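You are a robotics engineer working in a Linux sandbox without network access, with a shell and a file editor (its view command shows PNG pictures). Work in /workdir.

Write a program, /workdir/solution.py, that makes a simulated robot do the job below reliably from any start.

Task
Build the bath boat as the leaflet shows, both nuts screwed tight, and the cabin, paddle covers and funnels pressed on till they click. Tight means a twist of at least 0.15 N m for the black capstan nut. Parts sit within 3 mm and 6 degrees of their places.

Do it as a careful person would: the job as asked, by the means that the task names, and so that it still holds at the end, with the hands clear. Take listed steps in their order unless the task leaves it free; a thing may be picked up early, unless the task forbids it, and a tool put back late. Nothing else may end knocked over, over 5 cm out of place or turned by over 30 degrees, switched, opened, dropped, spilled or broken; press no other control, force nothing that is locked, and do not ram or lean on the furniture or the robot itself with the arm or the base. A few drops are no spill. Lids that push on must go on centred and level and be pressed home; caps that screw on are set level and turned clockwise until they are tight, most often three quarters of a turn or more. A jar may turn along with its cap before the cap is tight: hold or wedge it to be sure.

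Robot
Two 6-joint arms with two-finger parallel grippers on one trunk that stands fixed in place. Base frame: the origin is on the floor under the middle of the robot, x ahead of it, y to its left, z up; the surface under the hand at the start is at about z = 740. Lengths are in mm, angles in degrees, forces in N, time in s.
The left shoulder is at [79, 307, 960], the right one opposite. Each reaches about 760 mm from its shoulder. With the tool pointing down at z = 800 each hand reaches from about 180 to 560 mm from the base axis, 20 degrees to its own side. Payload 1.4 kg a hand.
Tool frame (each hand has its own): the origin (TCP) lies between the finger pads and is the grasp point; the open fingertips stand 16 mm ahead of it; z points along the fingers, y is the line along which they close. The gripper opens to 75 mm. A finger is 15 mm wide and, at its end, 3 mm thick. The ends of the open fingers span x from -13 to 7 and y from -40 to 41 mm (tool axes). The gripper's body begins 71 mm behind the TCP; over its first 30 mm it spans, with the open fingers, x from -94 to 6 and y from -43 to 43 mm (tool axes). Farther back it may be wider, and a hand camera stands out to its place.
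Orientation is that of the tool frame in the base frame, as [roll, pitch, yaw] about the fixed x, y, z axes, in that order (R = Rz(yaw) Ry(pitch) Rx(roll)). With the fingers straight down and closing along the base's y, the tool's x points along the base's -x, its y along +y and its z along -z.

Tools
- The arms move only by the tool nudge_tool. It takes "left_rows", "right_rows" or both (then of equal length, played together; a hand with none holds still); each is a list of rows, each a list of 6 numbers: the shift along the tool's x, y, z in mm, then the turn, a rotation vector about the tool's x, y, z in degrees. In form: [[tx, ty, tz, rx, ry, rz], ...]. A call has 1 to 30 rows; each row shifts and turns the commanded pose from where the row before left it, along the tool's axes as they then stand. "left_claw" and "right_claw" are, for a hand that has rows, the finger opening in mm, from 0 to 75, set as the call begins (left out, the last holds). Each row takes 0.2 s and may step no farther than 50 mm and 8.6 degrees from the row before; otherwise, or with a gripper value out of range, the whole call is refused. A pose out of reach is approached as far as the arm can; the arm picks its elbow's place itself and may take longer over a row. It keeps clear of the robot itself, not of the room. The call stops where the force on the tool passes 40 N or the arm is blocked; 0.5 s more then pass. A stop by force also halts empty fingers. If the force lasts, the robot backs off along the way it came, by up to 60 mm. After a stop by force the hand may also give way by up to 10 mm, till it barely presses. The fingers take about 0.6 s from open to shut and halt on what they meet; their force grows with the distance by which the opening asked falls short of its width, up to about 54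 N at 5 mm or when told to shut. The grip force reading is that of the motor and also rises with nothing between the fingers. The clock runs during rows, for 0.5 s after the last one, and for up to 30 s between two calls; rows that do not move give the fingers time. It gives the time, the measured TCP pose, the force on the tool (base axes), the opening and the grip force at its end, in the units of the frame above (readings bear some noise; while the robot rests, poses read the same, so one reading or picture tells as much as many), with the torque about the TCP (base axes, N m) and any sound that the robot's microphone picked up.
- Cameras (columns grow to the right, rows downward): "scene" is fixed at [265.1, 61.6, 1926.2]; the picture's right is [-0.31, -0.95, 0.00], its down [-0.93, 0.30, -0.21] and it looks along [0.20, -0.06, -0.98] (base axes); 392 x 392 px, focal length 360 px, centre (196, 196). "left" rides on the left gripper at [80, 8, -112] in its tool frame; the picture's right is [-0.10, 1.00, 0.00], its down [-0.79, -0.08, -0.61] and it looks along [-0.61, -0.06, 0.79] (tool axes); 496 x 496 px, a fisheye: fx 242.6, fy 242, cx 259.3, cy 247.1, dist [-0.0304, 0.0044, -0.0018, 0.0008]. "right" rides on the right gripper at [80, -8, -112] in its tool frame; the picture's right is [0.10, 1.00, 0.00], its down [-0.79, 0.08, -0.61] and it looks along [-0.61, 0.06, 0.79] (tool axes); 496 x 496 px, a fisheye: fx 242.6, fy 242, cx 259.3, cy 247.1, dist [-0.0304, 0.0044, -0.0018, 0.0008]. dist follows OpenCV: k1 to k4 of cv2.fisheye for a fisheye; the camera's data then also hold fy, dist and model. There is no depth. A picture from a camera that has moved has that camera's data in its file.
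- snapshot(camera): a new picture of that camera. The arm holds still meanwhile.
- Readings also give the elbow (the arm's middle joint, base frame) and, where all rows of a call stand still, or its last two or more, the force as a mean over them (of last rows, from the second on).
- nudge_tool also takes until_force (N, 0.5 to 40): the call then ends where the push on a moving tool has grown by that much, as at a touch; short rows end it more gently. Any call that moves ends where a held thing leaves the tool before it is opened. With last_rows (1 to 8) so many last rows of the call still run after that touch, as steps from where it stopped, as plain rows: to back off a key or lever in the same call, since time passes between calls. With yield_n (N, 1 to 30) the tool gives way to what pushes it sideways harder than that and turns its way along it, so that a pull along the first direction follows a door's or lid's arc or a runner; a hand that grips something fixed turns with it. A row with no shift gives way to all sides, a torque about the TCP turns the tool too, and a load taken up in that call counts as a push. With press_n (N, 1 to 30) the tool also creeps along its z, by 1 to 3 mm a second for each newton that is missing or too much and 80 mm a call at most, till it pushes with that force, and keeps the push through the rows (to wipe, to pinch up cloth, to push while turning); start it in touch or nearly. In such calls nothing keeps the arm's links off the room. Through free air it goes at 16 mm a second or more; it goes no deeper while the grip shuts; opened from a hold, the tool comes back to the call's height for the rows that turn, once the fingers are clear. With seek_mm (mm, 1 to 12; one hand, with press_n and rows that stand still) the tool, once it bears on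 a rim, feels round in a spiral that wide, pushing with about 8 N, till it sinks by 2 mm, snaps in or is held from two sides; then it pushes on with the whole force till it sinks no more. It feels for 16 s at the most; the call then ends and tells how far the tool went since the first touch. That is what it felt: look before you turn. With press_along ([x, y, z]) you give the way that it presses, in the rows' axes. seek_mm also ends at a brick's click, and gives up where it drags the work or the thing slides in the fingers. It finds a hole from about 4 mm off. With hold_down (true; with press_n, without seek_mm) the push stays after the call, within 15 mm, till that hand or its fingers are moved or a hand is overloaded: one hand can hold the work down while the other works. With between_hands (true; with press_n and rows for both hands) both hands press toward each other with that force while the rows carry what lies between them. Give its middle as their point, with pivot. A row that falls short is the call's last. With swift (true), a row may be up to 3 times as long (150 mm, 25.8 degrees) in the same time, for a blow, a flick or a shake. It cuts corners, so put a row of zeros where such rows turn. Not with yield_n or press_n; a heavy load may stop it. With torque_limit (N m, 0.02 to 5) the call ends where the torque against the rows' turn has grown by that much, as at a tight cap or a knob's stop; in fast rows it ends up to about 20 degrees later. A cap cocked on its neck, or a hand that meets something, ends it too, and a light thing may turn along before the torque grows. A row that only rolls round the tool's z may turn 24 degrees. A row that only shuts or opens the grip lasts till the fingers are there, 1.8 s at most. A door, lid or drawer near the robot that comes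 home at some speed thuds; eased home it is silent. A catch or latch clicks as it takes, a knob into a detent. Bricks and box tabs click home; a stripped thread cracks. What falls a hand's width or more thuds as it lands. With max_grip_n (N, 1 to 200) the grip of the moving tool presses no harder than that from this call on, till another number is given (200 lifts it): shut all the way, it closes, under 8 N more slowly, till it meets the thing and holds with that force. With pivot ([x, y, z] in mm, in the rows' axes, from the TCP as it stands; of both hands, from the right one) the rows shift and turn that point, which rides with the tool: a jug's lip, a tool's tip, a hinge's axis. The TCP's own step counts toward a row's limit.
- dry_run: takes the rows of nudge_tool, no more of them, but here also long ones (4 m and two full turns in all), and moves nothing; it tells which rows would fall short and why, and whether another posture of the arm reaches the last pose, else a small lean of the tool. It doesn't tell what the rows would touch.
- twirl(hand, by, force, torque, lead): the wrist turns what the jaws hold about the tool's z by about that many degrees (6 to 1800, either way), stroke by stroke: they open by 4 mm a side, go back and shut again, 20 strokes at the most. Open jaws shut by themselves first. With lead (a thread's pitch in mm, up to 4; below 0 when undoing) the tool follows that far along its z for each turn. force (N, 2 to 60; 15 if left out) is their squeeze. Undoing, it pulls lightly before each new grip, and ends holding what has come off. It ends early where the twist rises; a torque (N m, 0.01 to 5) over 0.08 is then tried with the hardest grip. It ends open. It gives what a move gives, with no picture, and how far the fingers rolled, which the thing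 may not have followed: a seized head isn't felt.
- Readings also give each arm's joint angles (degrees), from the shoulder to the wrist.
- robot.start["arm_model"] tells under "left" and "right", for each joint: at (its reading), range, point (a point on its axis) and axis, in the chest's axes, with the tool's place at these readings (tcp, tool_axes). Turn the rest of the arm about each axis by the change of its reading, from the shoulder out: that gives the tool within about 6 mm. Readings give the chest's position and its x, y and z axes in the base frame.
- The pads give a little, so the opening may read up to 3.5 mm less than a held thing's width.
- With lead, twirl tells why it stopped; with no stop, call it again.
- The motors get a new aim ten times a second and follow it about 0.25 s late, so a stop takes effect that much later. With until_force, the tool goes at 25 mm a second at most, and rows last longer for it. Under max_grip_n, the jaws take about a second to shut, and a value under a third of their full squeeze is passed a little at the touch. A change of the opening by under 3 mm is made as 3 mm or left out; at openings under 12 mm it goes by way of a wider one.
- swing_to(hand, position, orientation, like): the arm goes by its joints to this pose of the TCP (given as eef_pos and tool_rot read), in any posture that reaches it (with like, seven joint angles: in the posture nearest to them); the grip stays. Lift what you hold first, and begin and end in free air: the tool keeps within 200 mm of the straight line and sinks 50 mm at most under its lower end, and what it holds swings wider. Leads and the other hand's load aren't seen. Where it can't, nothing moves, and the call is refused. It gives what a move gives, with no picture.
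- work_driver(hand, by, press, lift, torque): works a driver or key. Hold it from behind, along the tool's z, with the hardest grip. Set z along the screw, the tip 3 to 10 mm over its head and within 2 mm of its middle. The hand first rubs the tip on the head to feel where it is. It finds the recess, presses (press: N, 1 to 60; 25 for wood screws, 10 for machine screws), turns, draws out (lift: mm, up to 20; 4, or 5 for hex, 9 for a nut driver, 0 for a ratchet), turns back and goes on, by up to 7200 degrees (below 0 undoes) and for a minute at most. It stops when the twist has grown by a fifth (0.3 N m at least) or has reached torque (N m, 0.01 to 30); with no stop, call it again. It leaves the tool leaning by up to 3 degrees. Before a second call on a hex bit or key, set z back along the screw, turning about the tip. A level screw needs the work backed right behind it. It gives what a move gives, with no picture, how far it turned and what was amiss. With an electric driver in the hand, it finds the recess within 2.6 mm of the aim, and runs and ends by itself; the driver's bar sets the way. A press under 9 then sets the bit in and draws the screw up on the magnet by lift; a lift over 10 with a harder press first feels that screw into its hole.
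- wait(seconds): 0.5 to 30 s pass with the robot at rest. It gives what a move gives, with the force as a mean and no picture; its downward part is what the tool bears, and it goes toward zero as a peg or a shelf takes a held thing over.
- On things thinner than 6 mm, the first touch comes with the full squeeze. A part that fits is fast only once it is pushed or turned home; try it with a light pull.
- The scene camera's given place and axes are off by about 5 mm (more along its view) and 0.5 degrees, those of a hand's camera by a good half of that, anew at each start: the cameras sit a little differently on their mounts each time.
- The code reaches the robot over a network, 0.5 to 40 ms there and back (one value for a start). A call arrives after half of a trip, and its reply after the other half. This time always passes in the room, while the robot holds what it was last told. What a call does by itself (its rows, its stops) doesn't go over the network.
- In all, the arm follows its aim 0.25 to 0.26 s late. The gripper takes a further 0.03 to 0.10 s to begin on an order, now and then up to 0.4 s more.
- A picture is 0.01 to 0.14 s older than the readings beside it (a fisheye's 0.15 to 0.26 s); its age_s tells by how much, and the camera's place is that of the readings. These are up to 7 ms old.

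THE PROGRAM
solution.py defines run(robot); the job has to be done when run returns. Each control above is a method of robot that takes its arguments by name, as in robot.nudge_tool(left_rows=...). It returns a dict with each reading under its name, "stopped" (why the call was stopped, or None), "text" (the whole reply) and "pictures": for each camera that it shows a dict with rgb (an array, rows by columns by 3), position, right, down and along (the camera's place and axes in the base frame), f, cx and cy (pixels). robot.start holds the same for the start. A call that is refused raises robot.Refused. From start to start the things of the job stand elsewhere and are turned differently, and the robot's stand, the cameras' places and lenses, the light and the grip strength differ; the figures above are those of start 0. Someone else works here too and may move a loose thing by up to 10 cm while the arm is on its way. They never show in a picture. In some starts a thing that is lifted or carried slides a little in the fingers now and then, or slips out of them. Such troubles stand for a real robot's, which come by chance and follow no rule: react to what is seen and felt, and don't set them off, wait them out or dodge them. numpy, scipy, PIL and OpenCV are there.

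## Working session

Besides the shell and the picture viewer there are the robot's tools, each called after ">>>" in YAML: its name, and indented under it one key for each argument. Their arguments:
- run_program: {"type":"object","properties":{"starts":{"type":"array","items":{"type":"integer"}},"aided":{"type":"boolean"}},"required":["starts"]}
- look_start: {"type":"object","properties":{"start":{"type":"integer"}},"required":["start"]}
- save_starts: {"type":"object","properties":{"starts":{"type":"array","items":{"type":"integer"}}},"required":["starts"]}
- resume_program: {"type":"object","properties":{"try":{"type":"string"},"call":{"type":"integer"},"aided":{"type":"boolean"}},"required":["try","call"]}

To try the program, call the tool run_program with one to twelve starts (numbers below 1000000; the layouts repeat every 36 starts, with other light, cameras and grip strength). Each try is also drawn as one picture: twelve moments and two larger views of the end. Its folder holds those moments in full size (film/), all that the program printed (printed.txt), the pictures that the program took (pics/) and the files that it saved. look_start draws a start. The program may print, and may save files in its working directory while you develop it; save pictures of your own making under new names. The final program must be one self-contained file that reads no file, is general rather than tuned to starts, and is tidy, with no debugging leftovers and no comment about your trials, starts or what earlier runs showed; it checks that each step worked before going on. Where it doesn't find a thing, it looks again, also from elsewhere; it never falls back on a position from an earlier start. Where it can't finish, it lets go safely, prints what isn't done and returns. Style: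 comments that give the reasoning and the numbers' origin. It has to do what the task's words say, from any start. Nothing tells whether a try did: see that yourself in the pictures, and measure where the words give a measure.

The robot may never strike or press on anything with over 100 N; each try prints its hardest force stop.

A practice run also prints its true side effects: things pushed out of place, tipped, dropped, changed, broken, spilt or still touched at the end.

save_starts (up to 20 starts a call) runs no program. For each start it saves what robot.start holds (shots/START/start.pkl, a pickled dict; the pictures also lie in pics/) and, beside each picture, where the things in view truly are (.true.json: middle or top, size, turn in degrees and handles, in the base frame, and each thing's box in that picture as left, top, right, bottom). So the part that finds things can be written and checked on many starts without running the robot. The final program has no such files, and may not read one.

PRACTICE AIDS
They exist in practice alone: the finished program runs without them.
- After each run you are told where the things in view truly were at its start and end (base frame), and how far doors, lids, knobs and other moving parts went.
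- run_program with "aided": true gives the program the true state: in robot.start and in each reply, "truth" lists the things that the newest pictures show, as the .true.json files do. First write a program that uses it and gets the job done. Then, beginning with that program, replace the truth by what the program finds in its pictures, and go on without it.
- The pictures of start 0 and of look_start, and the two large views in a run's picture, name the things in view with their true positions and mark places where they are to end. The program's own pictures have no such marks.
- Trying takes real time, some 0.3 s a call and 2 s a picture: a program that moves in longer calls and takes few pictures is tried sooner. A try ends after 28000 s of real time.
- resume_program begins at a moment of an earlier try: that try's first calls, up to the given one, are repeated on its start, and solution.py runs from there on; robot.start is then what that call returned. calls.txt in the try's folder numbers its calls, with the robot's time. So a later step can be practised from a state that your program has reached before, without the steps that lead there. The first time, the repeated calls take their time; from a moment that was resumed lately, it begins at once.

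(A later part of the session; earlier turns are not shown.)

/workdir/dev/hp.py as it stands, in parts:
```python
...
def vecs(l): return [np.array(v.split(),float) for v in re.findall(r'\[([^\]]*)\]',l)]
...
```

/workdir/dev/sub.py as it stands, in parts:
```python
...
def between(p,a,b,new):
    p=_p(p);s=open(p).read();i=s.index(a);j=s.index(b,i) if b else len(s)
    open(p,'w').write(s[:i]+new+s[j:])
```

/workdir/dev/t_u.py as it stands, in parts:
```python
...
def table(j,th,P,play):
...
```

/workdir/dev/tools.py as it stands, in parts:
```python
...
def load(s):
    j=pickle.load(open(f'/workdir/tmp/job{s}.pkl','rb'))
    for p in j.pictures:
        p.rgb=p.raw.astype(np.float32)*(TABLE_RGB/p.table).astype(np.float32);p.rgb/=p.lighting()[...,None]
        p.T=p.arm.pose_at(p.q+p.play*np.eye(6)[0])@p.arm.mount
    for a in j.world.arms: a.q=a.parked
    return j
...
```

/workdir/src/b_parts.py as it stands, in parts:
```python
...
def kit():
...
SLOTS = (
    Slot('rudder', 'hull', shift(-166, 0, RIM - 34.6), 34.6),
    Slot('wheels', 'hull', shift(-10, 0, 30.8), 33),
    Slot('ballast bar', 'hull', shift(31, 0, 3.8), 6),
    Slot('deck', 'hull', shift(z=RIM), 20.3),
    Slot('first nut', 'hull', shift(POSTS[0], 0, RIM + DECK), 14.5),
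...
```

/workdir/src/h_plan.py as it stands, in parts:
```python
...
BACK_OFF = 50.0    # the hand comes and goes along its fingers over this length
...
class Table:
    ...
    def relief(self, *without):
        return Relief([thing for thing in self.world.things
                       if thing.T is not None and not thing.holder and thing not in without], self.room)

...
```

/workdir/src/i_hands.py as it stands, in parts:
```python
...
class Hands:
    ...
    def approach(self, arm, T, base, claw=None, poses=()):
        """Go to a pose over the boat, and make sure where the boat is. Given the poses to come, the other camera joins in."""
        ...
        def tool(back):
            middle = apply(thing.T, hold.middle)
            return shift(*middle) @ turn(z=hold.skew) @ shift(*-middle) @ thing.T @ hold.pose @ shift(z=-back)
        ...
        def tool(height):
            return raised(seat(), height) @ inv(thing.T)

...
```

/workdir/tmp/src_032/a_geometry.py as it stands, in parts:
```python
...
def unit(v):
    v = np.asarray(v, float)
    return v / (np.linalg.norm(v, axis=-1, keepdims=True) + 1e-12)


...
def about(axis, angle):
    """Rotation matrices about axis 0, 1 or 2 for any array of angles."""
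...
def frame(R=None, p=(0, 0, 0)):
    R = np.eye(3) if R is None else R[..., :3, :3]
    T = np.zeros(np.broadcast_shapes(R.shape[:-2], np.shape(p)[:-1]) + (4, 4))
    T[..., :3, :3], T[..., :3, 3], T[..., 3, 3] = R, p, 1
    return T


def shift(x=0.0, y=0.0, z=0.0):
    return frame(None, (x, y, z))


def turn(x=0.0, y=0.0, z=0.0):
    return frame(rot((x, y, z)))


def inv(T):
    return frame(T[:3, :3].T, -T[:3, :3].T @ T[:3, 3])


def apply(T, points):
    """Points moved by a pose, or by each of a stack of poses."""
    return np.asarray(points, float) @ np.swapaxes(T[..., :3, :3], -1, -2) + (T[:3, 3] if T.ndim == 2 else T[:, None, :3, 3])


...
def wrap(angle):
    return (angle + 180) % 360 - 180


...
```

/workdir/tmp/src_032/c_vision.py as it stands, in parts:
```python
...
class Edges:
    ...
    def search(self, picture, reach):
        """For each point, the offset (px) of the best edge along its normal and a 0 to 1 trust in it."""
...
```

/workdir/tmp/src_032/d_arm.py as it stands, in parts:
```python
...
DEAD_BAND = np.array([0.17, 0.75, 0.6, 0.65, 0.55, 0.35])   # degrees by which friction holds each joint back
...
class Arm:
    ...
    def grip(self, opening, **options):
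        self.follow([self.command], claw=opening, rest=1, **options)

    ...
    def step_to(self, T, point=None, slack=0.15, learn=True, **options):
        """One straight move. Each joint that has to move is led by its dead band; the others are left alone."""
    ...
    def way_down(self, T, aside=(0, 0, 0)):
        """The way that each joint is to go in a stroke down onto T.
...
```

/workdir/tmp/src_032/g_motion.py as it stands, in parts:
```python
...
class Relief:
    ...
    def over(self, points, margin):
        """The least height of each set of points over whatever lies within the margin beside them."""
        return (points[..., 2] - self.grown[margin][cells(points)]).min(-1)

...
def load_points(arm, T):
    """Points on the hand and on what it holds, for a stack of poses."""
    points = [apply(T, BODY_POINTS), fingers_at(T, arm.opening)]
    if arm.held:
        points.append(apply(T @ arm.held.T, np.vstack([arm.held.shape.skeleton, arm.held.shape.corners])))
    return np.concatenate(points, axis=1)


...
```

```bash
cd /workdir && dev/lg 032_50 9 "see " | sed -n 10,48p | cut -c1-120; python3 dev/hp.py "green cover" 028 029 031 032; cp tmp/m.png tmp/m1.png;  python3 dev/hp.py "red cover" 028 029 031 032; python3 -c "
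import cv2,numpy as np
cv2.imwrite('tmp/m.png',np.vstack([cv2.imread('tmp/m1.png')[70:430],cv2.imread('tmp/m.png')[70:430]]))"
```

```text
 hover [0 0] [-1.1 0.3 3.4] [-0 -0.1 -0] [0.1 0 1.2]
 down [0.2 -0.6 0.6] [-0.2 0.2 2.9]
 hover [0 0] [-0.1 1 1.2] [0.4 -0.2 0] [0.4 -0.3 0.6]
 down [0 0.5 0.5] [-1.1 0.4 2.8]
 hover [0 0] [0.6 -0 2.3] [-0 0.2 0.1] [-0.3 0.4 0.4]
 down [1.1 0.4 2.2] [-1.3 0.8 5.8]
 hover [0 0] [-0.8 -1.1 3.7] [-0 -0.2 0.2] [0 -0.4 0.6]
 hover [0 0] [-0.2 -0.1 3.6] [0 -0.1 -0.3] [-0 -0.1 0.6]
 down [-0.4 0.5 1.2] [-1.1 0.5 3.9]
 hover [0 0] [0.7 -0.9 4.3] [0.1 -0.1 0.2] [0.3 -0 0.8]
 down [0.6 -0.4 1.9] [-0.9 0.3 5.2]
 hover [0 0] [-0.4 0.2 2.4] [-0 0 0.1] [-0.5 -0 0.7]
 down [-0.3 0.7 1.5] [-1 -0.1 4.1]
 hover [0.2 0] [0.8 0.3 3.4] [-0 -0.2 -0.2] [-0.1 -0.4 0.8]
 down [1.1 0.8 2.9] [-0.5 0.8 6]
 hover [0 -0.2] [0.9 0.2 2.1] [-0.1 0 -0] [0.1 0.3 0.8]
 down [1.4 0.4 2.5] [-1.1 1.1 5.3]
 hover [0 -0.5] [-0.5 -1.1 2.5] [0.2 -0.1 0.2] [0.1 -0.2 0.5]
 down [0.1 -0.9 2.6] [-1.4 0.5 6]
 hover [0 -0.2] [0.2 0.4 2.3] [-0 0.2 0.2] [0.1 0 0.6]
 down [1.4 0.3 2.7] [-0.7 -0 5.4]
 hover [0 -0.5] [-0.2 -1 3.4] [-0 -0.2 0.2] [-0.1 -0.4 1]
 down [-0.4 -0.7 1.9] [-0.5 0 5.2]
 hover [0 -0.2] [-0.2 -0.6 3.3] [0 -0.4 0] [-0.4 -0 0.5]
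 down [-0.1 -0.2 1.6] [-0.8 0.7 4]
 hover [0 0] [-0.7 -0.7 3.4] [0.2 0 -0.2] [-0.2 -0.2 0.8]
 down [-0.3 -0.6 1.8] [-1 1 5.8]
 hover [-0.2 0.5] [0.3 0.1 3.4] [-0.1 -0.3 -0.1] [0 -0.1 0.6]
 down [-0.1 0.8 2.2] [-0.6 -0.1 5.5]
 hover [-0.8 1] [-1.3 0.7 2.6] [0.1 0 0] [-0.2 -0 0.7]
 down [-0.7 0.6 1.4] [-0.6 0.5 4.3]
 hover [0.5 1.2] [0.1 1.9 2.1] [-0.1 -0.2 -0.1] [-0.4 -0.5 0.5]
 down [0.9 1.8 2.1] [-0.7 1 4.6]
 hover [0.8 1.2] [0.4 1.3 2.6] [0.1 -0.2 -0.1] [0.4 -0.7 0.5]
 down [1 1 2.6] [-0.8 0.4 6.5]
 hover [1.2 -0.8] [1.1 -0.2 1.7] [-0.1 0.2 0.2] [-0.6 -0 0.4]
 down [1.8 -0.1 1.8] [0.1 1 4.3]
 hover [-1.5 -0.5] [-2.5 0.1 1.2] [0.2 -0.1 -0.1] [0.4 -0.2 0.6]
 down [-0.9 -1.2 0.9] [-0.3 0.6 2]
245 164 36 [-134, -110, -104, -103, -101, -100, -94, -92, -90, -87, -85, -84, -83, -82, -81, -79, -78, -77, -76, -75, -51, 83, 84, 85, 86, 92, 94, 96, 118, 122]
242 152 35 [-109, -103, -101, -100, -95, -94, -92, -90, -87, -85, -84, -83, -82, -81, -79, -78, -77, -76, -75, 83, 84, 85, 86, 92, 94, 95, 96, 119, 122]
```

View /workdir/tmp/m.png

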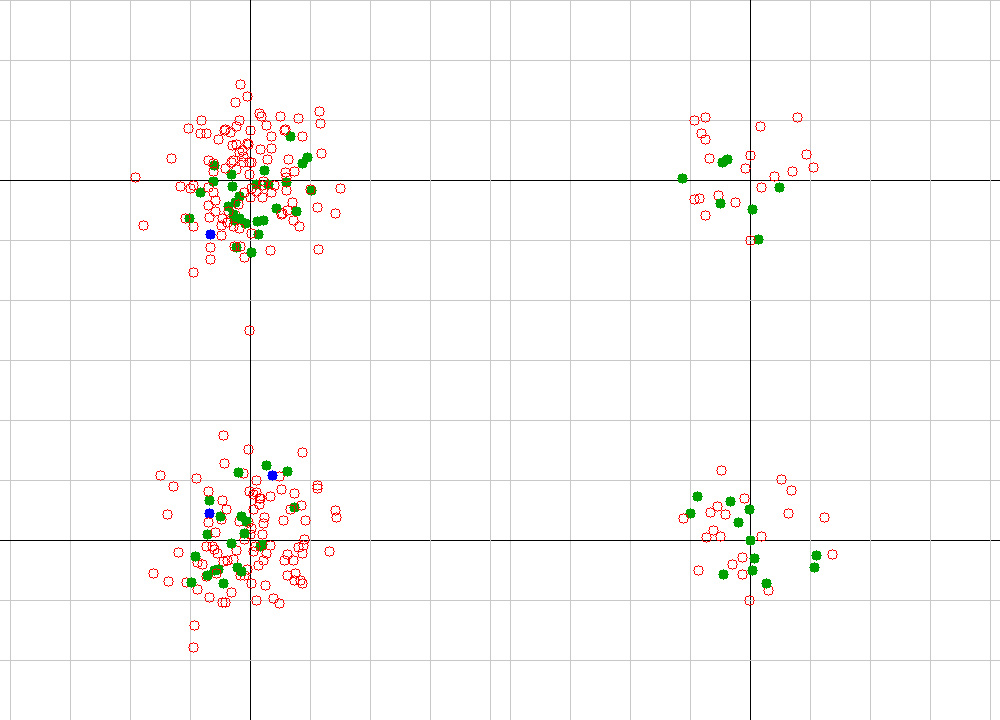

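```bash
cd /workdir && cat dev/cl.py; ls -la runs/032_start50 | head; grep -n "def report" -A22 dev/spy.py
```

```text
# python3 cl.py RUN a b [names]: calls with pose, force, truth
from tools import *
run,a,b=sys.argv[1],int(sys.argv[2]),int(sys.argv[3]);side=None
with open(f'/workdir/runs/{run}/calls.pkl','rb') as f:
    for i in range(b+1):
        n,kw,r=pickle.load(f)
        side=kw.get('hand') or kw.get('camera') or ('left' if 'left_rows' in kw else 'right')
        if i<a: continue
        if n=='snapshot':
            print(i,'snap',' '.join(f"{k} {t['centre']} y{t['yaw']:.0f} t{t['tilt']}" for k in sys.argv[4:] for t in r.get('truth',[]) if k in t['name']))
        else: print(i,n[:5],side[0],len(kw.get(side+'_rows',[])),r[side+'_eef_pos'],r[side+'_tool_rot'],'F',r.get(side+'_mean force',r[side+'_force']),'w',r[side+'_grip_width'],r['stopped'] or '',r.get('heard') or '')
total 211984
drwxr-xr-x   4 agent agent      4096 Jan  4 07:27 .
drwxr-xr-x 101 agent agent      4096 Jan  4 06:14 ..
-rw-r--r--   1 agent agent 200277217 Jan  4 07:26 calls.pkl
-rw-r--r--   1 agent agent     29677 Jan  1  1970 calls.txt
drwxr-xr-x   2 agent agent      4096 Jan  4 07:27 film
-rw-r--r--   1 agent agent   1019433 Jan  1  1970 film.png
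-rw-r--r--   1 agent agent     52392 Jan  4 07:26 log.txt
-rw-r--r--   1 agent agent   4090778 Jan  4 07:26 looks.pkl
drwxr-xr-x   2 agent agent     36864 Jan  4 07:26 pics
71:def report(job,slot):
72-    seen=REC[0].seen;th=job.part[slot.part];key=TRUE.get(slot.part.split()[-1],slot.part.split()[0]+' paddle')
73-    ref=[t for t in seen if 'hull' in t['name']];me=[t for t in seen if key in t['name']]
74-    if not ref or not me: return
75-    H=frame(turn(z=ref[0]['yaw']),ref[0]['centre'])@shift(*-job.part['hull'].shape.middle)
76-    T=slot.T;b=slot.base
77-    while b!='hull': s=[s for s in SLOTS if s.part==b][0];T=s.T@T;b=s.base
78-    t=min(me,key=lambda t:np.linalg.norm(t['centre']-apply(H@T,th.shape.middle)))
79-    print('  TRUE',slot.part,apply(inv(H),t['centre'])-apply(T,th.shape.middle),'yaw',wrap(t['yaw']-ref[0]['yaw']),'tilt',t['tilt'],'hull',ref[0]['centre'],ref[0]['yaw'])
80-_wrap(Hands,'drag',lambda h,ts,arm,touch,way: print(' drag',ts[0].name,ts[0].middle().round(),round(heading(ts[0].T[:,0])),arm.side,'touch',apply(touch,(0,0,16)).round(),'lean',lean(ts[0].T@touch),'way',way.round(),'call',ncall()))
81-_wrap(Job,'find',lambda j,t: print(' find',t.name,'call',ncall()),lambda j,r,t: print('  found at',t.middle().round(),'up',t.T[2,:3],'call',ncall()))
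```

```bash
cd /workdir && grep -n "^TRUE" dev/spy.py; cat > dev/tr.py <<'EOF'
# cache the truth of each call: runs/X/truth.pkl
import pickle,sys,os,glob
def truth(run):
    p=f'/workdir/runs/{run}/truth.pkl'
    if not os.path.exists(p):
        out=[]
        if not os.path.exists(f'/workdir/runs/{run}/calls.pkl'): return None
        with open(f'/workdir/runs/{run}/calls.pkl','rb') as f:
            while True:
                try: n,kw,r=pickle.load(f)
                except EOFError: break
                out.append((n,kw,{k:v for k,v in r.items() if k not in('pictures','text')}))
        pickle.dump(out,open(p,'wb'))
    return pickle.load(open(p,'rb'))
EOF
cat > dev/hbias.py <<'EOF'
import re,glob,sys,numpy as np
from tr import truth
from hp import vecs
from tools import *
name,key=sys.argv[1:3]
parts={t.name:t for t in kit()}
slot=[s for s in SLOTS if s.part==name][0];T=slot.T;b=slot.base
while b!='hull': s=[s for s in SLOTS if s.part==b][0];T=s.T@T;b=s.base
ALL=[]
for bt in sys.argv[3:]:
  for p in sorted(glob.glob(f'/workdir/runs/{bt}_start*/log.txt')):
    run=p.split('/')[-2];C=truth(run)
    if C is None: continue
    cur=None;groups=[];last=[]
    for l in open(p):
        m=re.search(r"== (\d+) (.*?) call",l)
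        if m: cur=m.group(2);continue
        if cur!=name: continue
        s=l.strip()
        if s.startswith('insert'): groups.append([])
        m=re.match(r'#(\d+) see',s)
        if m: last.append(int(m.group(1)))
        if s.startswith('hover'):
            seen=C[last[-2]][2].get('truth',[])+C[last[-1]][2].get('truth',[])
            ref=[t for t in seen if 'hull' in t['name']];me=[t for t in seen if key in t['name']]
            if not ref or not me: groups[-1].append(None);continue
            H=frame(turn(z=ref[0]['yaw']),ref[0]['centre'])@shift(*-parts['hull'].shape.middle)
            tr=apply(inv(H),me[0]['centre'])-apply(T,parts[name].shape.middle)-[0,0,slot.depth]
            v=vecs(s)
            groups[-1].append([tr,H[:3,:3].T@v[1],wrap(2*(me[0]['yaw']-ref[0]['yaw']))/2,v[2][2],0])
        if s.startswith('down') and groups[-1][-1]: groups[-1][-1][4]=1
        if s.startswith('there') and groups[-1][-1]: groups[-1][-1][4]=2
    for g in groups:
        g=[x for x in g if x];ALL+=g
        if len(g)>=8:
            d=np.array([x[0]-x[1] for x in g]);print(run,len(g),'bias',d.mean(0).round(1),'sd',d.std(0).round(1),'yaw',np.mean([x[2]-x[3] for x in g]).round(1),'ok' if g[-1][4]==2 else '')
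ok=np.array([x[0] for x in ALL if x[4]==2]);print('true at hits',len(ok),ok.mean(0),ok.std(0))
d=np.array([x[0]-x[1] for x in ALL]);print('bias',d.mean(0),d.std(0))
EOF
cd dev; python3 hbias.py "green cover" "green" 031 032;python3 hbias.py "red cover" "red pad" 031 032; python3 hbias.py "ballast bar" "bar" 031 032
```

```text
70:TRUE={'rudder':'rudder','wheels':'wheels','bar':'bar','deck':'deck','nut':'nut','cabin':'boat cabin','roof':'roof','funnel':'funnel','wheelhouse':'wheelhouse','ring':'ring','mast':'mast'}Traceback (most recent call last):
  File "/workdir/dev/hbias.py", line 12, in <module>
    run=p.split('/')[-2];C=truth(run)
                           ~~~~~^^^^^
  File "/workdir/dev/vis.py", line 25, in truth
    for t in json.load(open(f'/workdir/shots/{s}/pics/000_{c}.true.json'))['things']: th[(t['name'],tuple(t['centre']))]=t
                       ~~~~^^^^^^^^^^^^^^^^^^^^^^^^^^^^^^^^^^^^^^^^^^^^^^
FileNotFoundError: [Errno 2] No such file or directory: '/workdir/shots/031_start0/pics/000_scene.true.json'
Traceback (most recent call last):
  File "/workdir/dev/hbias.py", line 12, in <module>
    run=p.split('/')[-2];C=truth(run)
                           ~~~~~^^^^^
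  File "/workdir/dev/vis.py", line 25, in truth
    for t in json.load(open(f'/workdir/shots/{s}/pics/000_{c}.true.json'))['things']: th[(t['name'],tuple(t['centre']))]=t
                       ~~~~^^^^^^^^^^^^^^^^^^^^^^^^^^^^^^^^^^^^^^^^^^^^^^
FileNotFoundError: [Errno 2] No such file or directory: '/workdir/shots/031_start0/pics/000_scene.true.json'
Traceback (most recent call last):
  File "/workdir/dev/hbias.py", line 12, in <module>
    run=p.split('/')[-2];C=truth(run)
                           ~~~~~^^^^^
  File "/workdir/dev/vis.py", line 25, in truth
    for t in json.load(open(f'/workdir/shots/{s}/pics/000_{c}.true.json'))['things']: th[(t['name'],tuple(t['centre']))]=t
                       ~~~~^^^^^^^^^^^^^^^^^^^^^^^^^^^^^^^^^^^^^^^^^^^^^^
FileNotFoundError: [Errno 2] No such file or directory: '/workdir/shots/031_start0/pics/000_scene.true.json'
```

```bash
cd /workdir/dev; export OMP_NUM_THREADS=1; sed -i 's/^from tr import truth//; s/^from tools import \*/from tools import *\nfrom tr import truth/' hbias.py; python3 hbias.py "green cover" "green" 031 032;python3 hbias.py "red cover" "red pad" 031 032; python3 hbias.py "ballast bar" "bar" 031 032
```

```text
031_start16 14 bias [-0.7  0.4  0.7] sd [0.5 0.4 0.3] yaw 0.1 ok
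031_start49 14 bias [ 0.8 -0.5  0. ] sd [0.3 0.3 0.4] yaw -0.0 ok
031_start5 20 bias [ 0.  -1.   0.3] sd [0.3 0.5 0.3] yaw -0.3 
032_start42 10 bias [ 0.4 -1.2  0.3] sd [0.4 0.4 0.3] yaw 0.0 ok
032_start50 20 bias [-0.9 -0.6 -0.3] sd [0.4 0.4 0.4] yaw -0.0 
032_start50 20 bias [-0.9 -1.1  0.3] sd [0.3 0.4 0.3] yaw 0.3 
032_start50 20 bias [-0.8 -1.   0.4] sd [0.3 0.3 0.3] yaw 0.3 
032_start50 20 bias [-0.8 -0.9 -0.6] sd [0.4 0.3 0.3] yaw -0.0 
032_start51 9 bias [ 0.2 -0.3  0.1] sd [0.3 0.5 0.3] yaw -0.7 ok
true at hits 20 [ 0.21 -0.39  3.15] [0.89 0.8  0.97]
bias [-0.25 -0.61  0.11] [0.75 0.69 0.53]
031_start16 8 bias [-0.8 -0.5 -0.4] sd [0.3 0.3 0.4] yaw 0.0 ok
032_start39 20 bias [0.7 0.1 0.2] sd [0.3 0.3 0.4] yaw -0.0 
032_start43 12 bias [ 0.2 -1.  -0.2] sd [0.3 0.3 0.2] yaw -0.1 ok
032_start51 20 bias [ 1.1 -0.1 -0.1] sd [0.6 0.8 0.4] yaw -0.0 
true at hits 19 [ 0.57 -0.46  2.86] [0.75 0.84 1.45]
bias [ 0.56 -0.28 -0.01] [0.7  0.65 0.44]
031_start17 8 bias [-0.5 -0.3 -0. ] sd [0.3 0.3 0.5] yaw 0.1 ok
031_start18 8 bias [2.1 0.3 2.3] sd [0.6 0.3 1.4] yaw 0.5 ok
032_start38 20 bias [-0.8  0.   1.6] sd [0.3 0.4 0.4] yaw 0.7 
032_start39 20 bias [-1.5  0.2 -0.9] sd [0.3 0.5 0.4] yaw 0.1 
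032_start39 8 bias [ 0.5  0.5 -0.1] sd [0.3 0.2 0.6] yaw 0.2 ok
032_start47 13 bias [-0.6 -0.2  0.2] sd [0.4 0.2 0.9] yaw -0.1 ok
032_start48 20 bias [0.2 0.3 1.2] sd [0.3 0.5 0.5] yaw -0.9 
032_start50 8 bias [1.5 0.4 2.7] sd [0.3 0.3 0.6] yaw 1.0 ok
032_start50 20 bias [ 1.5 -0.2  2.2] sd [0.5 0.3 0.9] yaw 0.5 
032_start50 20 bias [-0.3 -0.   0.8] sd [0.3 0.3 0.7] yaw 0.1 
032_start52 20 bias [ 0.  -0.   1.2] sd [0.5 0.4 0.4] yaw 0.6 
032_start52 16 bias [-0.3 -1.2  0.3] sd [0.2 0.2 0.3] yaw 0.0 ok
true at hits 26 [ 0.45 -0.04  3.72] [1.13 0.76 2.14]
bias [ 0.07 -0.03  0.99] [0.99 0.51 1.17]
```

```bash
cd /workdir/dev; grep -n "^RIM\|^CABIN\|CABIN.*=" ../src/b_parts.py | head -3; python3 cl.py 032_start50 899 906 green hull; python3 cl.py 032_start50 925 932 green hull;  ./lg 032_50 9 | grep -A8 "call 924"
```

```text
10:RIM, DECK, CABIN, ROOF = 39.7, 5.8, 34.0, 5.0   # heights
899 nudge l 8 [353.8, -29.0, 844.3] [-174.9, 19.5, -178.8] F [-0.3, 0.65, 0.98] w 55.6  
900 nudge r 19 [389.3, -146.8, 851.7] [-169.8, -46.4, 85.5] F [0.26, -0.38, 0.76] w 74.8  
901 snap green [360.0, -18.0, 824.0] y-92 t1 hull [406.0, -12.0, 770.0] y-92 t0
902 snap green [360.0, -18.0, 824.0] y-92 t1 hull [406.0, -12.0, 770.0] y-92 t0
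903 nudge l 10 [362.3, -32.8, 846.9] [-174.6, 19.9, -179.2] F [-2.09, -1.31, 11.81] w 55.6  
904 nudge r 20 [295.6, -346.5, 1049.2] [179.5, 13.5, 167.4] F [1.01, -0.22, 0.88] w 74.8  
905 swing l 0 [363.5, -33.1, 849.1] [-174.6, 20.3, -179.1] F [0.4, -0.6, 2.5] w 55.6  
906 nudge l 6 [356.7, -28.9, 873.0] [-175.6, 19.4, -179.7] F [-0.26, 0.24, -1.08] w 55.6  
925 nudge r 26 [361.0, -20.9, 836.6] [178.8, 19.0, 176.7] F [0.02, 0.07, 0.99] w 55.2  
926 nudge l 21 [266.4, 109.4, 831.1] [-169.8, -48.6, -122.7] F [-0.4, 0.35, 0.88] w 74.6  
927 snap green [358.0, -13.0, 823.0] y-91 t2 hull [406.0, -12.0, 770.0] y-92 t0
928 snap green [358.0, -13.0, 823.0] y-91 t2 hull [406.0, -12.0, 770.0] y-92 t0
929 nudge r 10 [370.4, -19.1, 840.0] [178.4, 20.2, 176.6] F [-3.02, 0.94, 13.28] w 55.2  
930 nudge l 20 [294.4, 346.7, 1050.9] [-179.2, 13.4, -167.8] F [0.57, 0.08, 0.63] w 74.6  
931 swing r 0 [370.9, -18.5, 841.1] [178.3, 20.4, 176.7] F [0.0, -0.3, 1.5] w 55.2  
932 nudge r 6 [363.3, -20.3, 864.8] [179.2, 19.6, 177.2] F [0.54, 0.04, -1.42] w 55.2  
 insert green cover lean 22 call 924
 vantage 80 [187 276] 0.7 248 156
 #927 see r cover 1.08/268 deck 1.22/296 hull 1.32/276
 #928 see l deck 1.18/188 hull 1.25/89 cover 1.04/127
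 aside [-8 0 0] [-1 1 1 -1 -1 1]
 SETBACK something is in the way of the green cover
 insert green cover lean 22 call 932
 vantage 80 [148 249] 0.8 281 150
 #935 see r cover 1.02/263 deck 1.23/516 hull 1.35/310
```

```bash
cd /workdir/dev; cat > /tmp/e1.py <<'EOF'
from sub import sub, between
between('i_hands', "        # It comes from the side that is away from whatever", "        lead = way * DEAD_BAND", '''        # It comes from the side that is away from whatever stands next to its place: first high enough for
        # the other camera to see it over the hull's side, then low enough not to land on that neighbour.
        shifts = 5 * about(2, np.arange(0, 360, 15))[..., 0]
        heights = self.table.relief().over(load_points(arm, frame(None, shifts) @ tool(slot.depth + 8)), 6)
        aside = 8 * unit(shifts[heights > 0].sum(0).round())
        self.approach(arm, shift(*aside) @ tool(max(slot.depth + 18, 36)), base, None,
                      [tool(slot.depth), tool(0), tool(slot.depth + 30), tool(0) @ shift(z=-BACK_OFF)])
        if aside.any():
            arm.step_to(shift(*aside) @ tool(slot.depth + 8), learn=False, speed=0.2)
        aims = np.mgrid[-3:3.1:0.25, -3:3.1:0.25].reshape(2, -1).T
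        chance = (1 + (aims ** 2).sum(1) / 0.6) ** -2.0   # of the part being truly centred when it seems to be there
        # Misses before a setback count half: some of the error lies in the boat's place, and some in the grip.
        untried = self.untried[slot] = np.sqrt(self.untried.get(slot, np.ones(len(aims))))
        way = arm.way_down(tool(slot.depth + 3), aside / 2)
        print('   aside', aside, way)   # dbg
''')
EOF
cat sub.py
```

```text
import glob
def _p(p): return glob.glob(f'/workdir/src/{p}*.py')[0] if '/' not in p else '/workdir/'+p
def sub(p,a,b):
    p=_p(p);s=open(p).read()
    assert s.count(a)==1,(p,s.count(a),a)
    open(p,'w').write(s.replace(a,b))
def between(p,a,b,new):
    p=_p(p);s=open(p).read();i=s.index(a);j=s.index(b,i) if b else len(s)
    open(p,'w').write(s[:i]+new+s[j:])
```

```bash
cd /workdir; cat src/h_plan.py
```

```text
from g_motion import *

# ------------------------------------------------------------------ planning

BACK_OFF = 50.0    # the hand comes and goes along its fingers over this length
REGRASP = 3.0      # the cost of taking a part once more; a lean of 45 degrees costs 1


class Grips:
    """All the ways to hold a thing: the tool's poses in the thing's frame, the pinches, and what each costs."""

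    def __init__(self, thing):
        rows, shape = [], thing.shape
        # Where the pinch lies on the pads: how far behind their tips, how far aside, and the cost of that.
        seats = [(8, 0, 0), (5, 0, 0.3), (2.5, 0, 0.8)]
        if (shape.high - shape.low).min() < 12:   # on a flat thing, leaning fingers only get a corner down to it
            seats += [(2.5, 3.5, 1.2), (2.5, -3.5, 1.2)]
        approach = frame(None, np.outer(np.arange(-1, 30, 2.5), -UP))

        def fits(T, opening):
            return (shape.material(fingers_at(T @ approach, opening).reshape(-1, 3)) == UNKNOWN).all()
        for middle, axis, width, cost in thing.pinches:
            closing, first = np.eye(3)[axis], -np.eye(3)[0 if axis == 2 else 2]
            signs = (1, -1) if thing.folds == 1 or axis == 2 or any(middle[:2]) else (1,)   # symmetry gives the rest
            angles = (0,) if axis == 2 and not thing.folds else range(0, 360, 5 if thing.name == 'rudder' else 10)
            for sign, angle, (depth, aside, extra) in product(signs, angles, seats):
                along = rot(angle * closing) @ first
                T = frame(np.c_[np.cross(sign * closing, along), sign * closing, along], middle) @ shift(aside, 0, depth - 16)
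                body = np.abs(apply(T, BODY_POINTS) - shape.middle) - (shape.high - shape.low) / 2
                if body.max(1).min() > 10 and fits(T, width + 2):
                    rows.append((T, middle, width, width + (16 if fits(T, width + 20) else 10), cost + extra))
        self.poses, self.middles, self.widths, self.openings, self.costs = (np.array(column) for column in zip(*rows))


def hold_costs(arm, relief, T, opening):
    """What it costs to work at each of a stack of tool poses: infinite where it can't be done."""
    cost, opening = np.full(len(T), np.inf), np.minimum(opening + np.zeros(len(T)), 75)
    lean = np.arccos(np.clip(-T[:, 2, 2], -1, 1)) / RAD
    tips = T[:, 2, 3] + 16 * T[:, 2, 2] - 6 * np.abs(T[:, 2, 0]) - (opening / 2 + 3) * np.abs(T[:, 2, 1])
    k = np.flatnonzero((lean < np.where(opening > 0, 55, 63)) & (tips > TABLE_Z + 0.8))
    back = T[k] @ shift(z=-BACK_OFF)
    joints = arm.joints_for(np.stack([T[k], back, raised(T[k], 45)]))
    margin = arm.margin(joints).min(0)
    k, back, margin = k[margin > 3], back[margin > 3], margin[margin > 3]
    free = relief.admits(arm, T[k]) & relief.admits(arm, back)
    k, back, margin = k[free], back[free], margin[free]
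    points = np.concatenate([fingers_at(pose, opening[k]) for pose in (T[k], (T[k] + back) / 2, back)], axis=1)
    sight = unit(T[k, :3, :3] @ (arm.mount[:3, 3] - [0, 0, 16]))[:, 2]   # the steeper the view, the better it aims
    cost[k] = ((lean[k] / 45) ** 2 + 2 * np.maximum(1 - margin / 20, 0) ** 2 + 2 * (1 - sight) ** 2
               + 0.6 * (relief.over(points, 6) < 0.8) + np.where(relief.over(points, 2) < 0.8, np.inf, 0))
    cost[k] += 0.7 * (relief.over(apply(T[k], np.linspace((18, 0, 0), arm.mount[:3, 3], 20)), 6) < 0)   # the view is blocked
    # Within 200 mm of the trunk the robot often refuses a pose.
    cost[k] += (np.maximum(210 - np.minimum(apply(back, BODY_POINTS)[..., 0].min(1), T[k, 0, 3] - 20), 0) / 30) ** 2
    for F in arm.failed:   # within 40 mm and 25 degrees
        cost += 2 * ((np.linalg.norm(T[:, :3, 3] - F[:3, 3], axis=1) < 40) & ((T[:, :3, :3] * F[:3, :3]).sum((1, 2)) > 2.81))
    return cost


def stop_costs(arm, relief, thing, grips, poses, play=14):
    """For each pose of a thing and each grip: the cost at the best of the poses that look the same, and which that is."""
    T = (poses[:, None] @ thing.symmetries)[:, :, None] @ grips.poses
    opening = np.broadcast_to(grips.widths + play, T.shape[:3]).ravel()
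    cost = hold_costs(arm, relief, T.reshape(-1, 4, 4), opening).reshape(T.shape[:3])
    return cost.min(1), cost.argmin(1)


class Table:
    """What is known of the table: the room that the hands may use, and the ground that parts may be laid on."""

    def __init__(self, world, pictures):
        self.world = world
        things = [thing for thing in world.things if thing.T is not None]
        corners = np.vstack([apply(thing.T, thing.shape.corners) for thing in things])
        # The walls look like the table, so they aren't seen. No part lies nearer to one than 95 mm.
        self.room = grown(convex_region(np.vstack([corners] + [arm.shoulder for arm in world.arms])), 80) > 0
        i, j = np.mgrid[2:GRID[0]:4, 2:GRID[1]:4]
        points = np.stack([CORNER[0] + CELL * i, CORNER[1] + CELL * j, 0 * i + TABLE_Z], -1).reshape(-1, 3)
        votes, count = np.zeros((2, len(points)))
        for picture in pictures:
            P = apply(inv(picture.T), points)
            pixels, distance = picture.project(P), np.linalg.norm(P, axis=1)
            k = np.flatnonzero(picture.shows(pixels) & (distance < 600))
            k = k[~np.isfinite(cast_scene(world.bodies(picture), unit(P[k]))[0])]
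            lit = picture.sample(pixels[k], picture.raw).mean(-1) > 0.72 * picture.table.mean()   # the floor is darker
            votes[k] += lit * picture.sample(pixels[k], picture.likeness(TABLE)) / distance[k] ** 2
            count[k] += 1 / distance[k] ** 2
        bare, other = (np.kron(x.reshape(i.shape), np.ones((4, 4))) > 0 for x in (votes > 0.5 * count, votes < 0.5 * count))
        covered = grown((Relief(things, self.room).height > TABLE_Z).astype(np.uint8), 24) > 0
        ground = bare | (convex_region(corners) > 0) & (covered | ~other)
        ground = cv2.morphologyEx(ground.astype(np.uint8), cv2.MORPH_CLOSE, np.ones((13, 13)))
        self.ground = (ground > 0) & (depth_in(self.room) > 40)
        self.reserved = np.zeros(GRID, bool)   # where the boat is to be built

    def relief(self, *without):
        return Relief([thing for thing in self.world.things
                       if thing.T is not None and not thing.holder and thing not in without], self.room)

    def stages(self, thing, relief, fineness):
        """Poses in which a thing can be laid down, at roomy places within easy reach."""
        space = depth_in(self.ground & ~self.reserved & (relief.height <= TABLE_Z))
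        turned = np.array([turn(z=yaw) @ rest for rest in thing.rests + thing.tumbles * thing.tumbled for yaw in
                           np.arange(0, 360 if thing.folds or rest[2, 2] < 0.99 else 1, 15 if thing.shape.radius > 100 else 30 / fineness)])
        outlines = apply(turned, thing.shape.skeleton)[..., :2]
        i, j = np.nonzero(space[::6, ::6] > 20)
        places = CORNER + 6 * CELL * np.c_[i, j]
        gaps = np.array([space[cells(place + outlines)].min(1) for place in places]).reshape(len(places), len(turned))
        far = np.array([np.linalg.norm(places - arm.shoulder[:2], axis=1) for arm in self.world.arms])
        cost = (np.abs(far.min(0) - 370) + 0.3 * far.max(0)) / 100 - np.minimum(gaps, 45).mean(1) / 15
        chosen, poses = [], []
        for k in np.argsort(cost):
            apart = (np.linalg.norm(places[chosen] - places[k], axis=1) > 55 / fineness).all()
            if apart and gaps[k].max() > 12 and len(chosen) < 22 * fineness ** 2.5:
                chosen.append(k)
                poses += list(shift(*places[k], TABLE_Z) @ turned[gaps[k] > 12])
        return np.array(poses).reshape(-1, 4, 4)

    def touches(self, arm, spot, most_lean):
        """Poses in which the lowest corner of the shut fingertips touches a spot."""
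        lean, side, roll = np.mgrid[-15:most_lean + 1:5, -15:16:5, -105:106:15].reshape(3, -1)
        R = about(2, heading(spot - arm.shoulder)) @ about(1, 180 - lean) @ about(0, side) @ about(2, roll)
        corner = np.clip(-8 * R[:, 2], -1, 1) * [6, 2.7, 16]
        return frame(R, spot - (R * corner[:, None]).sum(-1))

    def drag(self, things, options):
        """The cheapest way to slide things by a touch on their top: the arm, the touch in the first one's frame, and the way.

        Each option is a spot to touch, with ways that it may go and what these cost.
        """
        before, after, best = self.relief(), self.relief(*things), (np.inf,)
        axle = things[0].axle()
        for arm, (spot, ways, costs) in product([arm for arm in self.world.arms if not arm.held], options):
            T = self.touches(arm, np.r_[spot[:2], before.grown[2][cells(spot)]], 60)
            first = hold_costs(arm, before, raised(T, 6), 0)
            # What can roll stays under the fingertips only if their edge lies level across it, and it goes lengthwise.
            first += 4 * np.abs(T[:, :3, 0] @ axle) + 40 * np.abs(T[:, 2, 0]) * axle.any()
            T, first = T[np.argsort(first)[:60]], np.sort(first)[:60]
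            for way, cost in zip(ways, costs):
                total = cost + first + hold_costs(arm, after, shift(*way) @ raised(T, 6), 0)
                total += np.linalg.norm(np.cross(way, axle)) / 2
                if total.min() < best[0]:
                    best = total.min(), arm, inv(things[0].T) @ T[np.argmin(total)], way
        if np.isinf(best[0]):
            raise Setback(f'no hand gets at the {things[0].name}')
        return best[1:]

    def tow(self, thing):
        """How to slide a thing that no hand can take to a roomy place, some 400 mm from the nearer shoulder."""
        spot = thing.middle() if thing.axle().any() else apply(thing.T, thing.pinches[0][0])
        outline = apply(thing.T, thing.shape.skeleton)
        space, ground = depth_in(self.relief(thing).height <= TABLE_Z), depth_in(self.ground)
        ways = np.array([length * about(2, angle)[:, 0] for angle in range(0, 360, 10) for length in (50, 80, 110, 140)])
        gaps = np.array([space[cells(outline + k * ways[:, None])].min(1) for k in np.linspace(0.2, 1, 12)])
        far = np.min([np.linalg.norm((spot + ways - arm.shoulder)[:, :2], axis=1) for arm in self.world.arms], axis=0)
        costs = (8 * (gaps < 5).mean(0) + np.abs(far - 400) / 25 - np.minimum(gaps[-1], 40) / 20
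                 + np.maximum(20 - ground[cells(spot + ways)], 0))
        return self.drag([thing], [(spot, ways, costs)])

    def haul(self, boat, berth):
        """How to slide the boat back towards its berth: by a bare spot of the deck, at the end that is farther off."""
        spots = [(x, y, 0) for x in (-110, 95) for y in (-20, 0, 20)]
        here = apply(boat[0].T, spots)
        ways = (apply(berth, spots) - here)[:, None] * [[1, 1, 0], [0.5, 0.5, 0]]
        return self.drag(boat, list(zip(here, ways, -np.linalg.norm(ways, axis=2) / 8)))

    def berth(self, hull, fixed):
        """Where to build the boat, and what lies in the way there.

        The nuts need an upright hand, which reaches about 460 mm from its shoulder; leaning, it reaches 600 with ease.
        """
        others = [thing for thing in self.world.things if thing is not hull and thing.T is not None]
        distances = [depth_in(Relief([thing], self.room).height <= TABLE_Z) for thing in others]
        support = depth_in(self.ground)
        x, y = np.mgrid[-184:151:8, -32:33:8].reshape(2, -1)
        body = np.c_[x, y, 0 * x][(np.abs(y) < np.interp(x, [-151, -150, 85, 150], [9, 37, 37, 2]))]
        envelope = np.vstack([body] + [(x, y, 0) for x in (-40, -25, -10, 5, 20) for y in (-56, -44, 44, 56)])
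        x, y, yaw = np.mgrid[370:501:8, -108:109:12, -30:31:6].reshape(3, -1)
        T = frame(about(2, yaw + 90 * np.sign(hull.T[1, 0])), np.c_[x, y, 0 * x + TABLE_Z])
        T = np.concatenate([hull.T[None], T])
        moved = np.arange(len(T)) > 0
        points = apply(T, [(x, 0, 0) for x in (*POSTS, -10, -166, 112)])[..., :2]
        left, right = (np.linalg.norm(points - arm.shoulder[:2], axis=2) for arm in self.world.arms)

        def excess(value, limit, scale):
            return (np.maximum(value - limit, 0) / scale) ** 2
        cost = (excess(np.minimum(left, right)[:, :2], 405, 22).sum(1) + excess(np.maximum(left, right)[:, 2], 440, 70)
                + excess(right[:, 3:], 560, 50).sum(1) + excess(-points[..., 0].min(1), -330, 25) + 2.0 * moved
                + excess(-points[:, 2, 0], -392, 10) + excess(-points[:, 3, 0], -375, 12)
                + excess(-support[cells(apply(T, body))].min(1), -22, 6) * moved)
        gaps = np.array([distance[cells(apply(T, envelope))].min(1) for distance in distances])
        blocking = gaps < np.where(moved, 20, 10)
        cost += np.array([50 if thing in fixed else 1.5 for thing in others]) @ blocking
        best = np.argmin(cost)
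        self.reserved = grown(convex_region(apply(T[best], envelope)), 24) > 0
        return T[best] if best else None, [thing for thing, blocks in zip(others, blocking[:, best]) if blocks and thing not in fixed]


class Route:
    """The cheapest way for a thing to its goal, with either arm, laying it down and taking it anew where that pays.

    Without a goal, any free place on the table will do.
    """

    def __init__(self, table, thing, grips, goal=None):
        self.thing, self.grips, self.goal = thing, grips, goal
        self.arms, self.relief = table.world.arms, table.relief(thing)
        self.stages, self.onward = np.zeros((0, 4, 4)), np.zeros(0)
        # The cost that remains once an arm holds the thing by a grip
        self.remaining = np.array([self.goal_costs(arm, grips)[0] for arm in self.arms])
        if goal is not None and not thing.holder and np.isinf(self.remaining.min()):
            raise OutOfReach(f'no hand can bring the {thing.name} to its place')
        for fineness, enough in ((1, -1 if thing.holder else REGRASP + 1.5), (2, 30)):
            if (self.best_stop() if thing.holder else self.first_hold()).cost < enough:
                break
            self.stages = table.stages(thing, self.relief, fineness)
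            cost = np.array([self.stage_costs(arm, grips)[0] for arm in self.arms])   # by arm, stage and grip
            for _ in range(3):
                self.onward = (cost + (grips.costs + self.remaining)[:, None]).min((0, 2)) + REGRASP
                self.onward = self.onward if goal is not None else np.zeros(len(self.stages))
                self.remaining = np.minimum(self.remaining, (cost + self.onward[:, None]).min(1, initial=np.inf))

    def goal_costs(self, arm, grips):
        if self.goal is None:
            return np.full((2, len(grips.poses)), np.inf)
        cost, symmetry = stop_costs(arm, self.relief, self.thing, grips, self.goal[None], 8)
        return 1.5 * cost[0] + grips.costs, symmetry[0]

    def stage_costs(self, arm, grips):
        parts = [stop_costs(arm, self.relief, self.thing, grips, poses) for poses in
                 np.array_split(self.stages, 1 + len(self.stages) * len(self.thing.symmetries) * len(grips.poses) // 4000)]
        return [np.concatenate(column) for column in zip(*parts)]

    def first_hold(self):
        """The cheapest way to take the thing where it lies.

        At the edge of the reach the hand can't choose its heading, so a small thing may be taken askew.
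        """
        thing, best = self.thing, SimpleNamespace(cost=np.inf)
        for skew in (0, 12, -12, 24, -24, 36, -36) if thing.shape.radius < 60 else (0,):
            T = shift(*thing.middle()) @ turn(z=skew) @ shift(*-thing.middle()) @ thing.T
            for arm, remaining in zip(self.arms, self.remaining):
                cost, symmetry = stop_costs(arm, self.relief, thing, self.grips, T[None], 14 + abs(skew) / 3)
                total = cost[0] + self.grips.costs + remaining + (3 + abs(skew) / 8 if skew else 0)
                k = np.argmin(total)
                if total[k] < best.cost:
                    S = thing.symmetries[symmetry[0, k]]
                    best = SimpleNamespace(cost=total[k], arm=arm, pose=S @ self.grips.poses[k], skew=skew,
                                           middle=apply(S, self.grips.middles[k]), width=self.grips.widths[k],
                                           opening=self.grips.openings[k] + abs(skew) / 3, failures=0)
        return best

    def best_stop(self):
        """For the thing as it is held now: the pose to bring it to, and the symmetry if that is its goal."""
        thing, arm, best = self.thing, self.thing.holder, SimpleNamespace(cost=np.inf)
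        slip = twist_to(arm.planned.pose, inv(thing.T))
        slip *= (np.abs(slip) > [3, 3, 3, 6, 6, 6]).any()   # the plan's margins allow for less

        def held(share):
            return SimpleNamespace(poses=twisted(arm.planned.pose, share * slip)[None], widths=np.array([arm.planned.width]), costs=0)
        (cost,), (k,) = self.goal_costs(arm, held(1))
        if cost < best.cost:
            symmetry = thing.symmetries[k]
            best = SimpleNamespace(cost=cost + 2 * arm.planned.failures, pose=self.goal @ symmetry, symmetry=symmetry)
        for share in (1, 0.7, 0.4, 0):   # what has turned too far in the fingers to be laid flat is let down on a corner
            if len(self.stages) and (share == 1 or np.isinf(best.cost)):
                costs, symmetries = (column[:, 0] for column in self.stage_costs(arm, held(share)))
                costs += np.minimum(self.onward, 40)
                k = np.argmin(costs)
                if costs[k] < best.cost:
                    T = self.stages[k] @ thing.symmetries[symmetries[k]]
                    T = T if share == 1 else T @ held(share).poses[0] @ thing.T
                    best = SimpleNamespace(cost=costs[k], pose=raised(T, TABLE_Z - apply(T, thing.shape.corners)[:, 2].min()), symmetry=None)
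        return best
```

```bash
cd /workdir; cat src/f_search.py
```

```text
from e_world import *

# ------------------------------------------------------------------- finding

LYING = np.array([4, 4, 0.2, 0.3, 0.3, 5])   # the spread of a pose on the table that isn't refined yet


def hand_mask(picture):
    """The pixels that the hand itself hides, or that lie outside the fisheye's circle."""
    if 'hand' not in picture.maps:
        steps = np.arange(0, picture.size, 4) + 1.5
        pixels = np.stack(np.meshgrid(steps, steps), -1).reshape(-1, 2)
        tool = inv(picture.arm.mount)
        hidden = np.isfinite(cast_scene([(picture.fingers, tool), (HAND_BODY, tool)], picture.rays(pixels))[0])
        hidden = (hidden | ~picture.shows(pixels, 2)).reshape(len(steps), -1).astype(np.uint8)
        picture.maps['hand'] = cv2.resize(cv2.dilate(hidden, np.ones((3, 3))), (picture.size,) * 2,
                                          interpolation=cv2.INTER_NEAREST) > 0
    return picture.maps['hand']


def patches(picture, thing):
    """The places where a patch of the thing's colours suggests that it lies."""
    like = np.max([picture.likeness(colour) for colour in thing.colours], axis=0)
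    mask = ((like > 0.5) & (like > picture.likeness(TABLE)) & ~hand_mask(picture)).astype(np.uint8)
    mask = cv2.morphologyEx(mask, cv2.MORPH_CLOSE, np.ones((3, 3)))
    count, labels, stats, centres = cv2.connectedComponentsWithStats(mask)
    height = apply(thing.stands[0], thing.pinches[0][0])[2]   # the colours are those round its first pinch
    side = np.sort(thing.shape.high - thing.shape.low)
    places = []
    for i in np.argsort(-stats[1:, 4]) + 1:
        place = picture.on_plane(centres[i], TABLE_Z + height)
        distance = np.linalg.norm(place - picture.T[:3, 3])
        area = stats[i, 4] * (distance / picture.focal[0]) ** 2
        if stats[i, 4] >= 8 and distance < 750 and thing.least < area < 2 * side[1] * side[2]:
            places.append(place)
    return places


def region_match(picture, thing, T, reach):
    """Paint the thing at pose T and slide that over the picture by up to reach mm.

    Returns a score (1: every pixel has its colour and none of them lies just outside) and the pose.
    """
    shape, seen = thing.shape, inv(picture.T) @ T
    pixels = picture.project(apply(seen, shape.corners))
    step = max(1.0, np.ptp(pixels, axis=0).max() / 48)
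    slide = int(reach * picture.focal[0] / np.linalg.norm(apply(seen, shape.middle)) / step) + 1
    columns, rows = (np.arange(a - (3 + slide) * step, b + (3 + slide) * step, step) for a, b in zip(pixels.min(0), pixels.max(0)))
    grid = np.stack(np.meshgrid(columns, rows), -1)
    inner = grid[slide:-slide, slide:-slide]
    painted = cast_scene([(shape, seen)], picture.rays(inner.reshape(-1, 2)), picture.T[2, :3])[1].reshape(inner.shape[:2])
    solid = painted != UNKNOWN
    known = picture.shows(grid, 1) & (picture.sample(grid, hand_mask(picture).astype(np.float32)) < 0.5)
    around = (cv2.dilate(solid.astype(np.uint8), np.ones((5, 5))) > 0) & ~solid
    table = picture.sample(grid, picture.likeness(TABLE))

    def correlate(values, template):
        return cv2.matchTemplate((values * known).astype(np.float32), template.astype(np.float32), cv2.TM_CCORR)

    colours = set(painted[solid]) - {GLARE, SHADED}
    if not colours:
        return 0.0, T
    like = {colour: picture.sample(grid, picture.likeness(colour)) for colour in colours}
    total = sum(correlate(like[colour] - 0.5 * table, painted == colour) for colour in colours)
    total = total - correlate(np.max([like[colour] for colour in colours], axis=0) * (1 - table), around)
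    total /= np.isin(painted, list(colours)).sum()
    row, column = np.unravel_index(np.argmax(total), total.shape)
    middle = apply(T, shape.middle)
    pixel = picture.project(apply(seen, shape.middle)) + step * (np.array([column, row]) - slide)
    return float(total[row, column]), shift(*(picture.on_plane(pixel, middle[2]) - middle)) @ T


def in_view(picture, place, radius):
    """How well a picture shows a ball: the share of it that is clear, over the square of its distance in m."""
    around = place + radius * np.array([[0, 0, 0], [1, 0, 0], [-1, 0, 0], [0, 1, 0], [0, -1, 0], [0.7, 0.7, 0], [-0.7, 0.7, 0],
                                        [0.7, -0.7, 0], [-0.7, -0.7, 0]])
    pixels = picture.project(apply(inv(picture.T), around))
    clear = picture.shows(pixels) & (picture.sample(pixels, hand_mask(picture).astype(np.float32)) < 0.5)
    return clear.mean() ** 4 / (np.linalg.norm(place - picture.T[:3, 3]) / 1000) ** 2


def guess_pose(world, picture, thing, place):
    """Try every way in which the thing could lie at a place. Returns the best score and pose."""
    guesses = []
    for rest in thing.stands:
        span = 360 if rest[2, 2] < 0.99 else 360 / thing.folds if thing.folds else 1
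        for yaw in np.arange(0, span, 15):
            T = shift(place[0], place[1], TABLE_Z) @ turn(z=yaw) @ rest
            guesses.append(region_match(picture, thing, T, 8 + 0.5 * thing.shape.radius))
    guesses.sort(key=lambda guess: -guess[0])
    return [lay(world, picture, thing, T) for score, T in guesses[:4] if score > max(0.2, 0.7 * guesses[0][0])]


def sightings(world, pictures, thing, allowed=lambda place: True):
    """All that looks like the thing in these pictures, as (score, pose), the best first.

    What lies on the table shows at the same place from everywhere; the leaflet's drawings don't.
    """
    shown = [(i, *place) for i, picture in enumerate(pictures) for place in patches(picture, thing) if allowed(place)]
    shown, found, size = np.reshape(shown, (-1, 4)), [], 12 + 0.6 * thing.shape.radius
    for _ in range(16):
        if len(shown) == 0:
            break
        near = np.linalg.norm(shown[:, None, 1:] - shown[:, 1:], axis=2) < size
        group = near[np.argmax(near.sum(1))]
        place, witnesses, shown = np.median(shown[group, 1:], axis=0), shown[group, 0], shown[~group]
        quality = np.array([in_view(picture, place, 0.8 * thing.shape.radius) for picture in pictures])
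        views = [i for i in np.argsort(-quality)[:6] if quality[i] >= 0.2 * quality.max()]
        if len(witnesses) < 0.5 * min(len(views), 4):
            continue
        options = []
        for i in [i for i in views if i in witnesses][:4]:
            for score, T in guess_pose(world, pictures[i], thing, place):
                # Glare or the arm's shadow may spoil every third view.
                regions = np.sort([region_match(pictures[k], thing, T, 10)[0] for k in views])[len(views) // 3:]
                options.append((score * np.clip(regions.mean() / 0.7, 0, 1), T))
            if max([score for score, T in options], default=0) > 0.6:
                break
        if options:
            found.append(max(options, key=lambda option: option[0]))
    return sorted(found, key=lambda option: -option[0])


def lay(world, picture, thing, T):
    """Refine a guess of a thing lying on the table. Returns a score and the pose."""
    seen = inv(picture.T) @ T
    G = both(inv(picture.T)) @ lever(T[:3, 3] - apply(T, thing.shape.middle)) * [3, 3, 0.3, 0.3, 0.3, 6]
    covariance = G @ G.T + world.doubt(picture, T)
    fit = search_pose(picture, thing.shape, seen, covariance, world.bodies(picture, thing)[:2])
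    return (fit.score + fit.support) / 2, picture.T @ fit.T


def laid_flat(thing, T, rests):
    """The pose nearest to T in which the thing lies in one of these ways."""
    def misfit(pose):
        return np.linalg.norm(twist_to(T, pose)[2:])
    options = []
    for rest in rests:
        for S in thing.symmetries:
            M = T[:3, :3] @ (rest @ S)[:3, :3].T
            yaw = heading((M[0, 0] + M[1, 1], M[1, 0] - M[0, 1]))
            options.append(shift(*apply(T, thing.shape.middle)[:2], TABLE_Z) @ turn(z=yaw) @ rest @ S)
    return min(options, key=misfit)


def footprint(thing, T):
    return cv2.convexHull(apply(T, thing.shape.corners)[:, :2].astype(np.float32))


def gap_to(outline, place):
    """How far a place lies outside a convex outline (negative: inside)."""
    return -cv2.pointPolygonTest(outline, (float(place[0]), float(place[1])), True)


def assign(world, pictures, things, others, enough=0.3, allowed=lambda place: True):
    """Give each of these things the best of its sightings that is off the others and that no twin has taken."""
    taken = [footprint(thing, thing.T) for thing in others if thing.T is not None and not thing.holder]

    def free(place):
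        return allowed(place) and all(gap_to(outline, place) > 3 for outline in taken)
    found = {}
    for thing in things:   # twins share their shape, and so their sightings
        if thing.shape not in found:
            found[thing.shape] = sightings(world, pictures, thing, free)
            print('   sightings', thing.name, [(round(float(s), 2), *apply(T, thing.shape.middle).astype(int).tolist()) for s, T in found[thing.shape]])   # dbg
    options = [(score, thing, T) for thing in things for score, T in found[thing.shape]]
    for score, thing, T in sorted(options, key=lambda option: -option[0]):
        if score > enough and thing.T is None and free(apply(T, thing.shape.middle)):
            world.place(thing, laid_flat(thing, T, thing.stands), LYING)
            taken.append(footprint(thing, thing.T))


def allow_leaning(world, thing, others):
    """What overlaps one of the others may lean on it."""
    corners = apply(thing.T, thing.shape.corners)
    if any(gap_to(footprint(other, other.T), corner) < 2 for other in others for corner in corners):
        world.loosen(thing, [0, 0, 4, 8, 8, 0])
```

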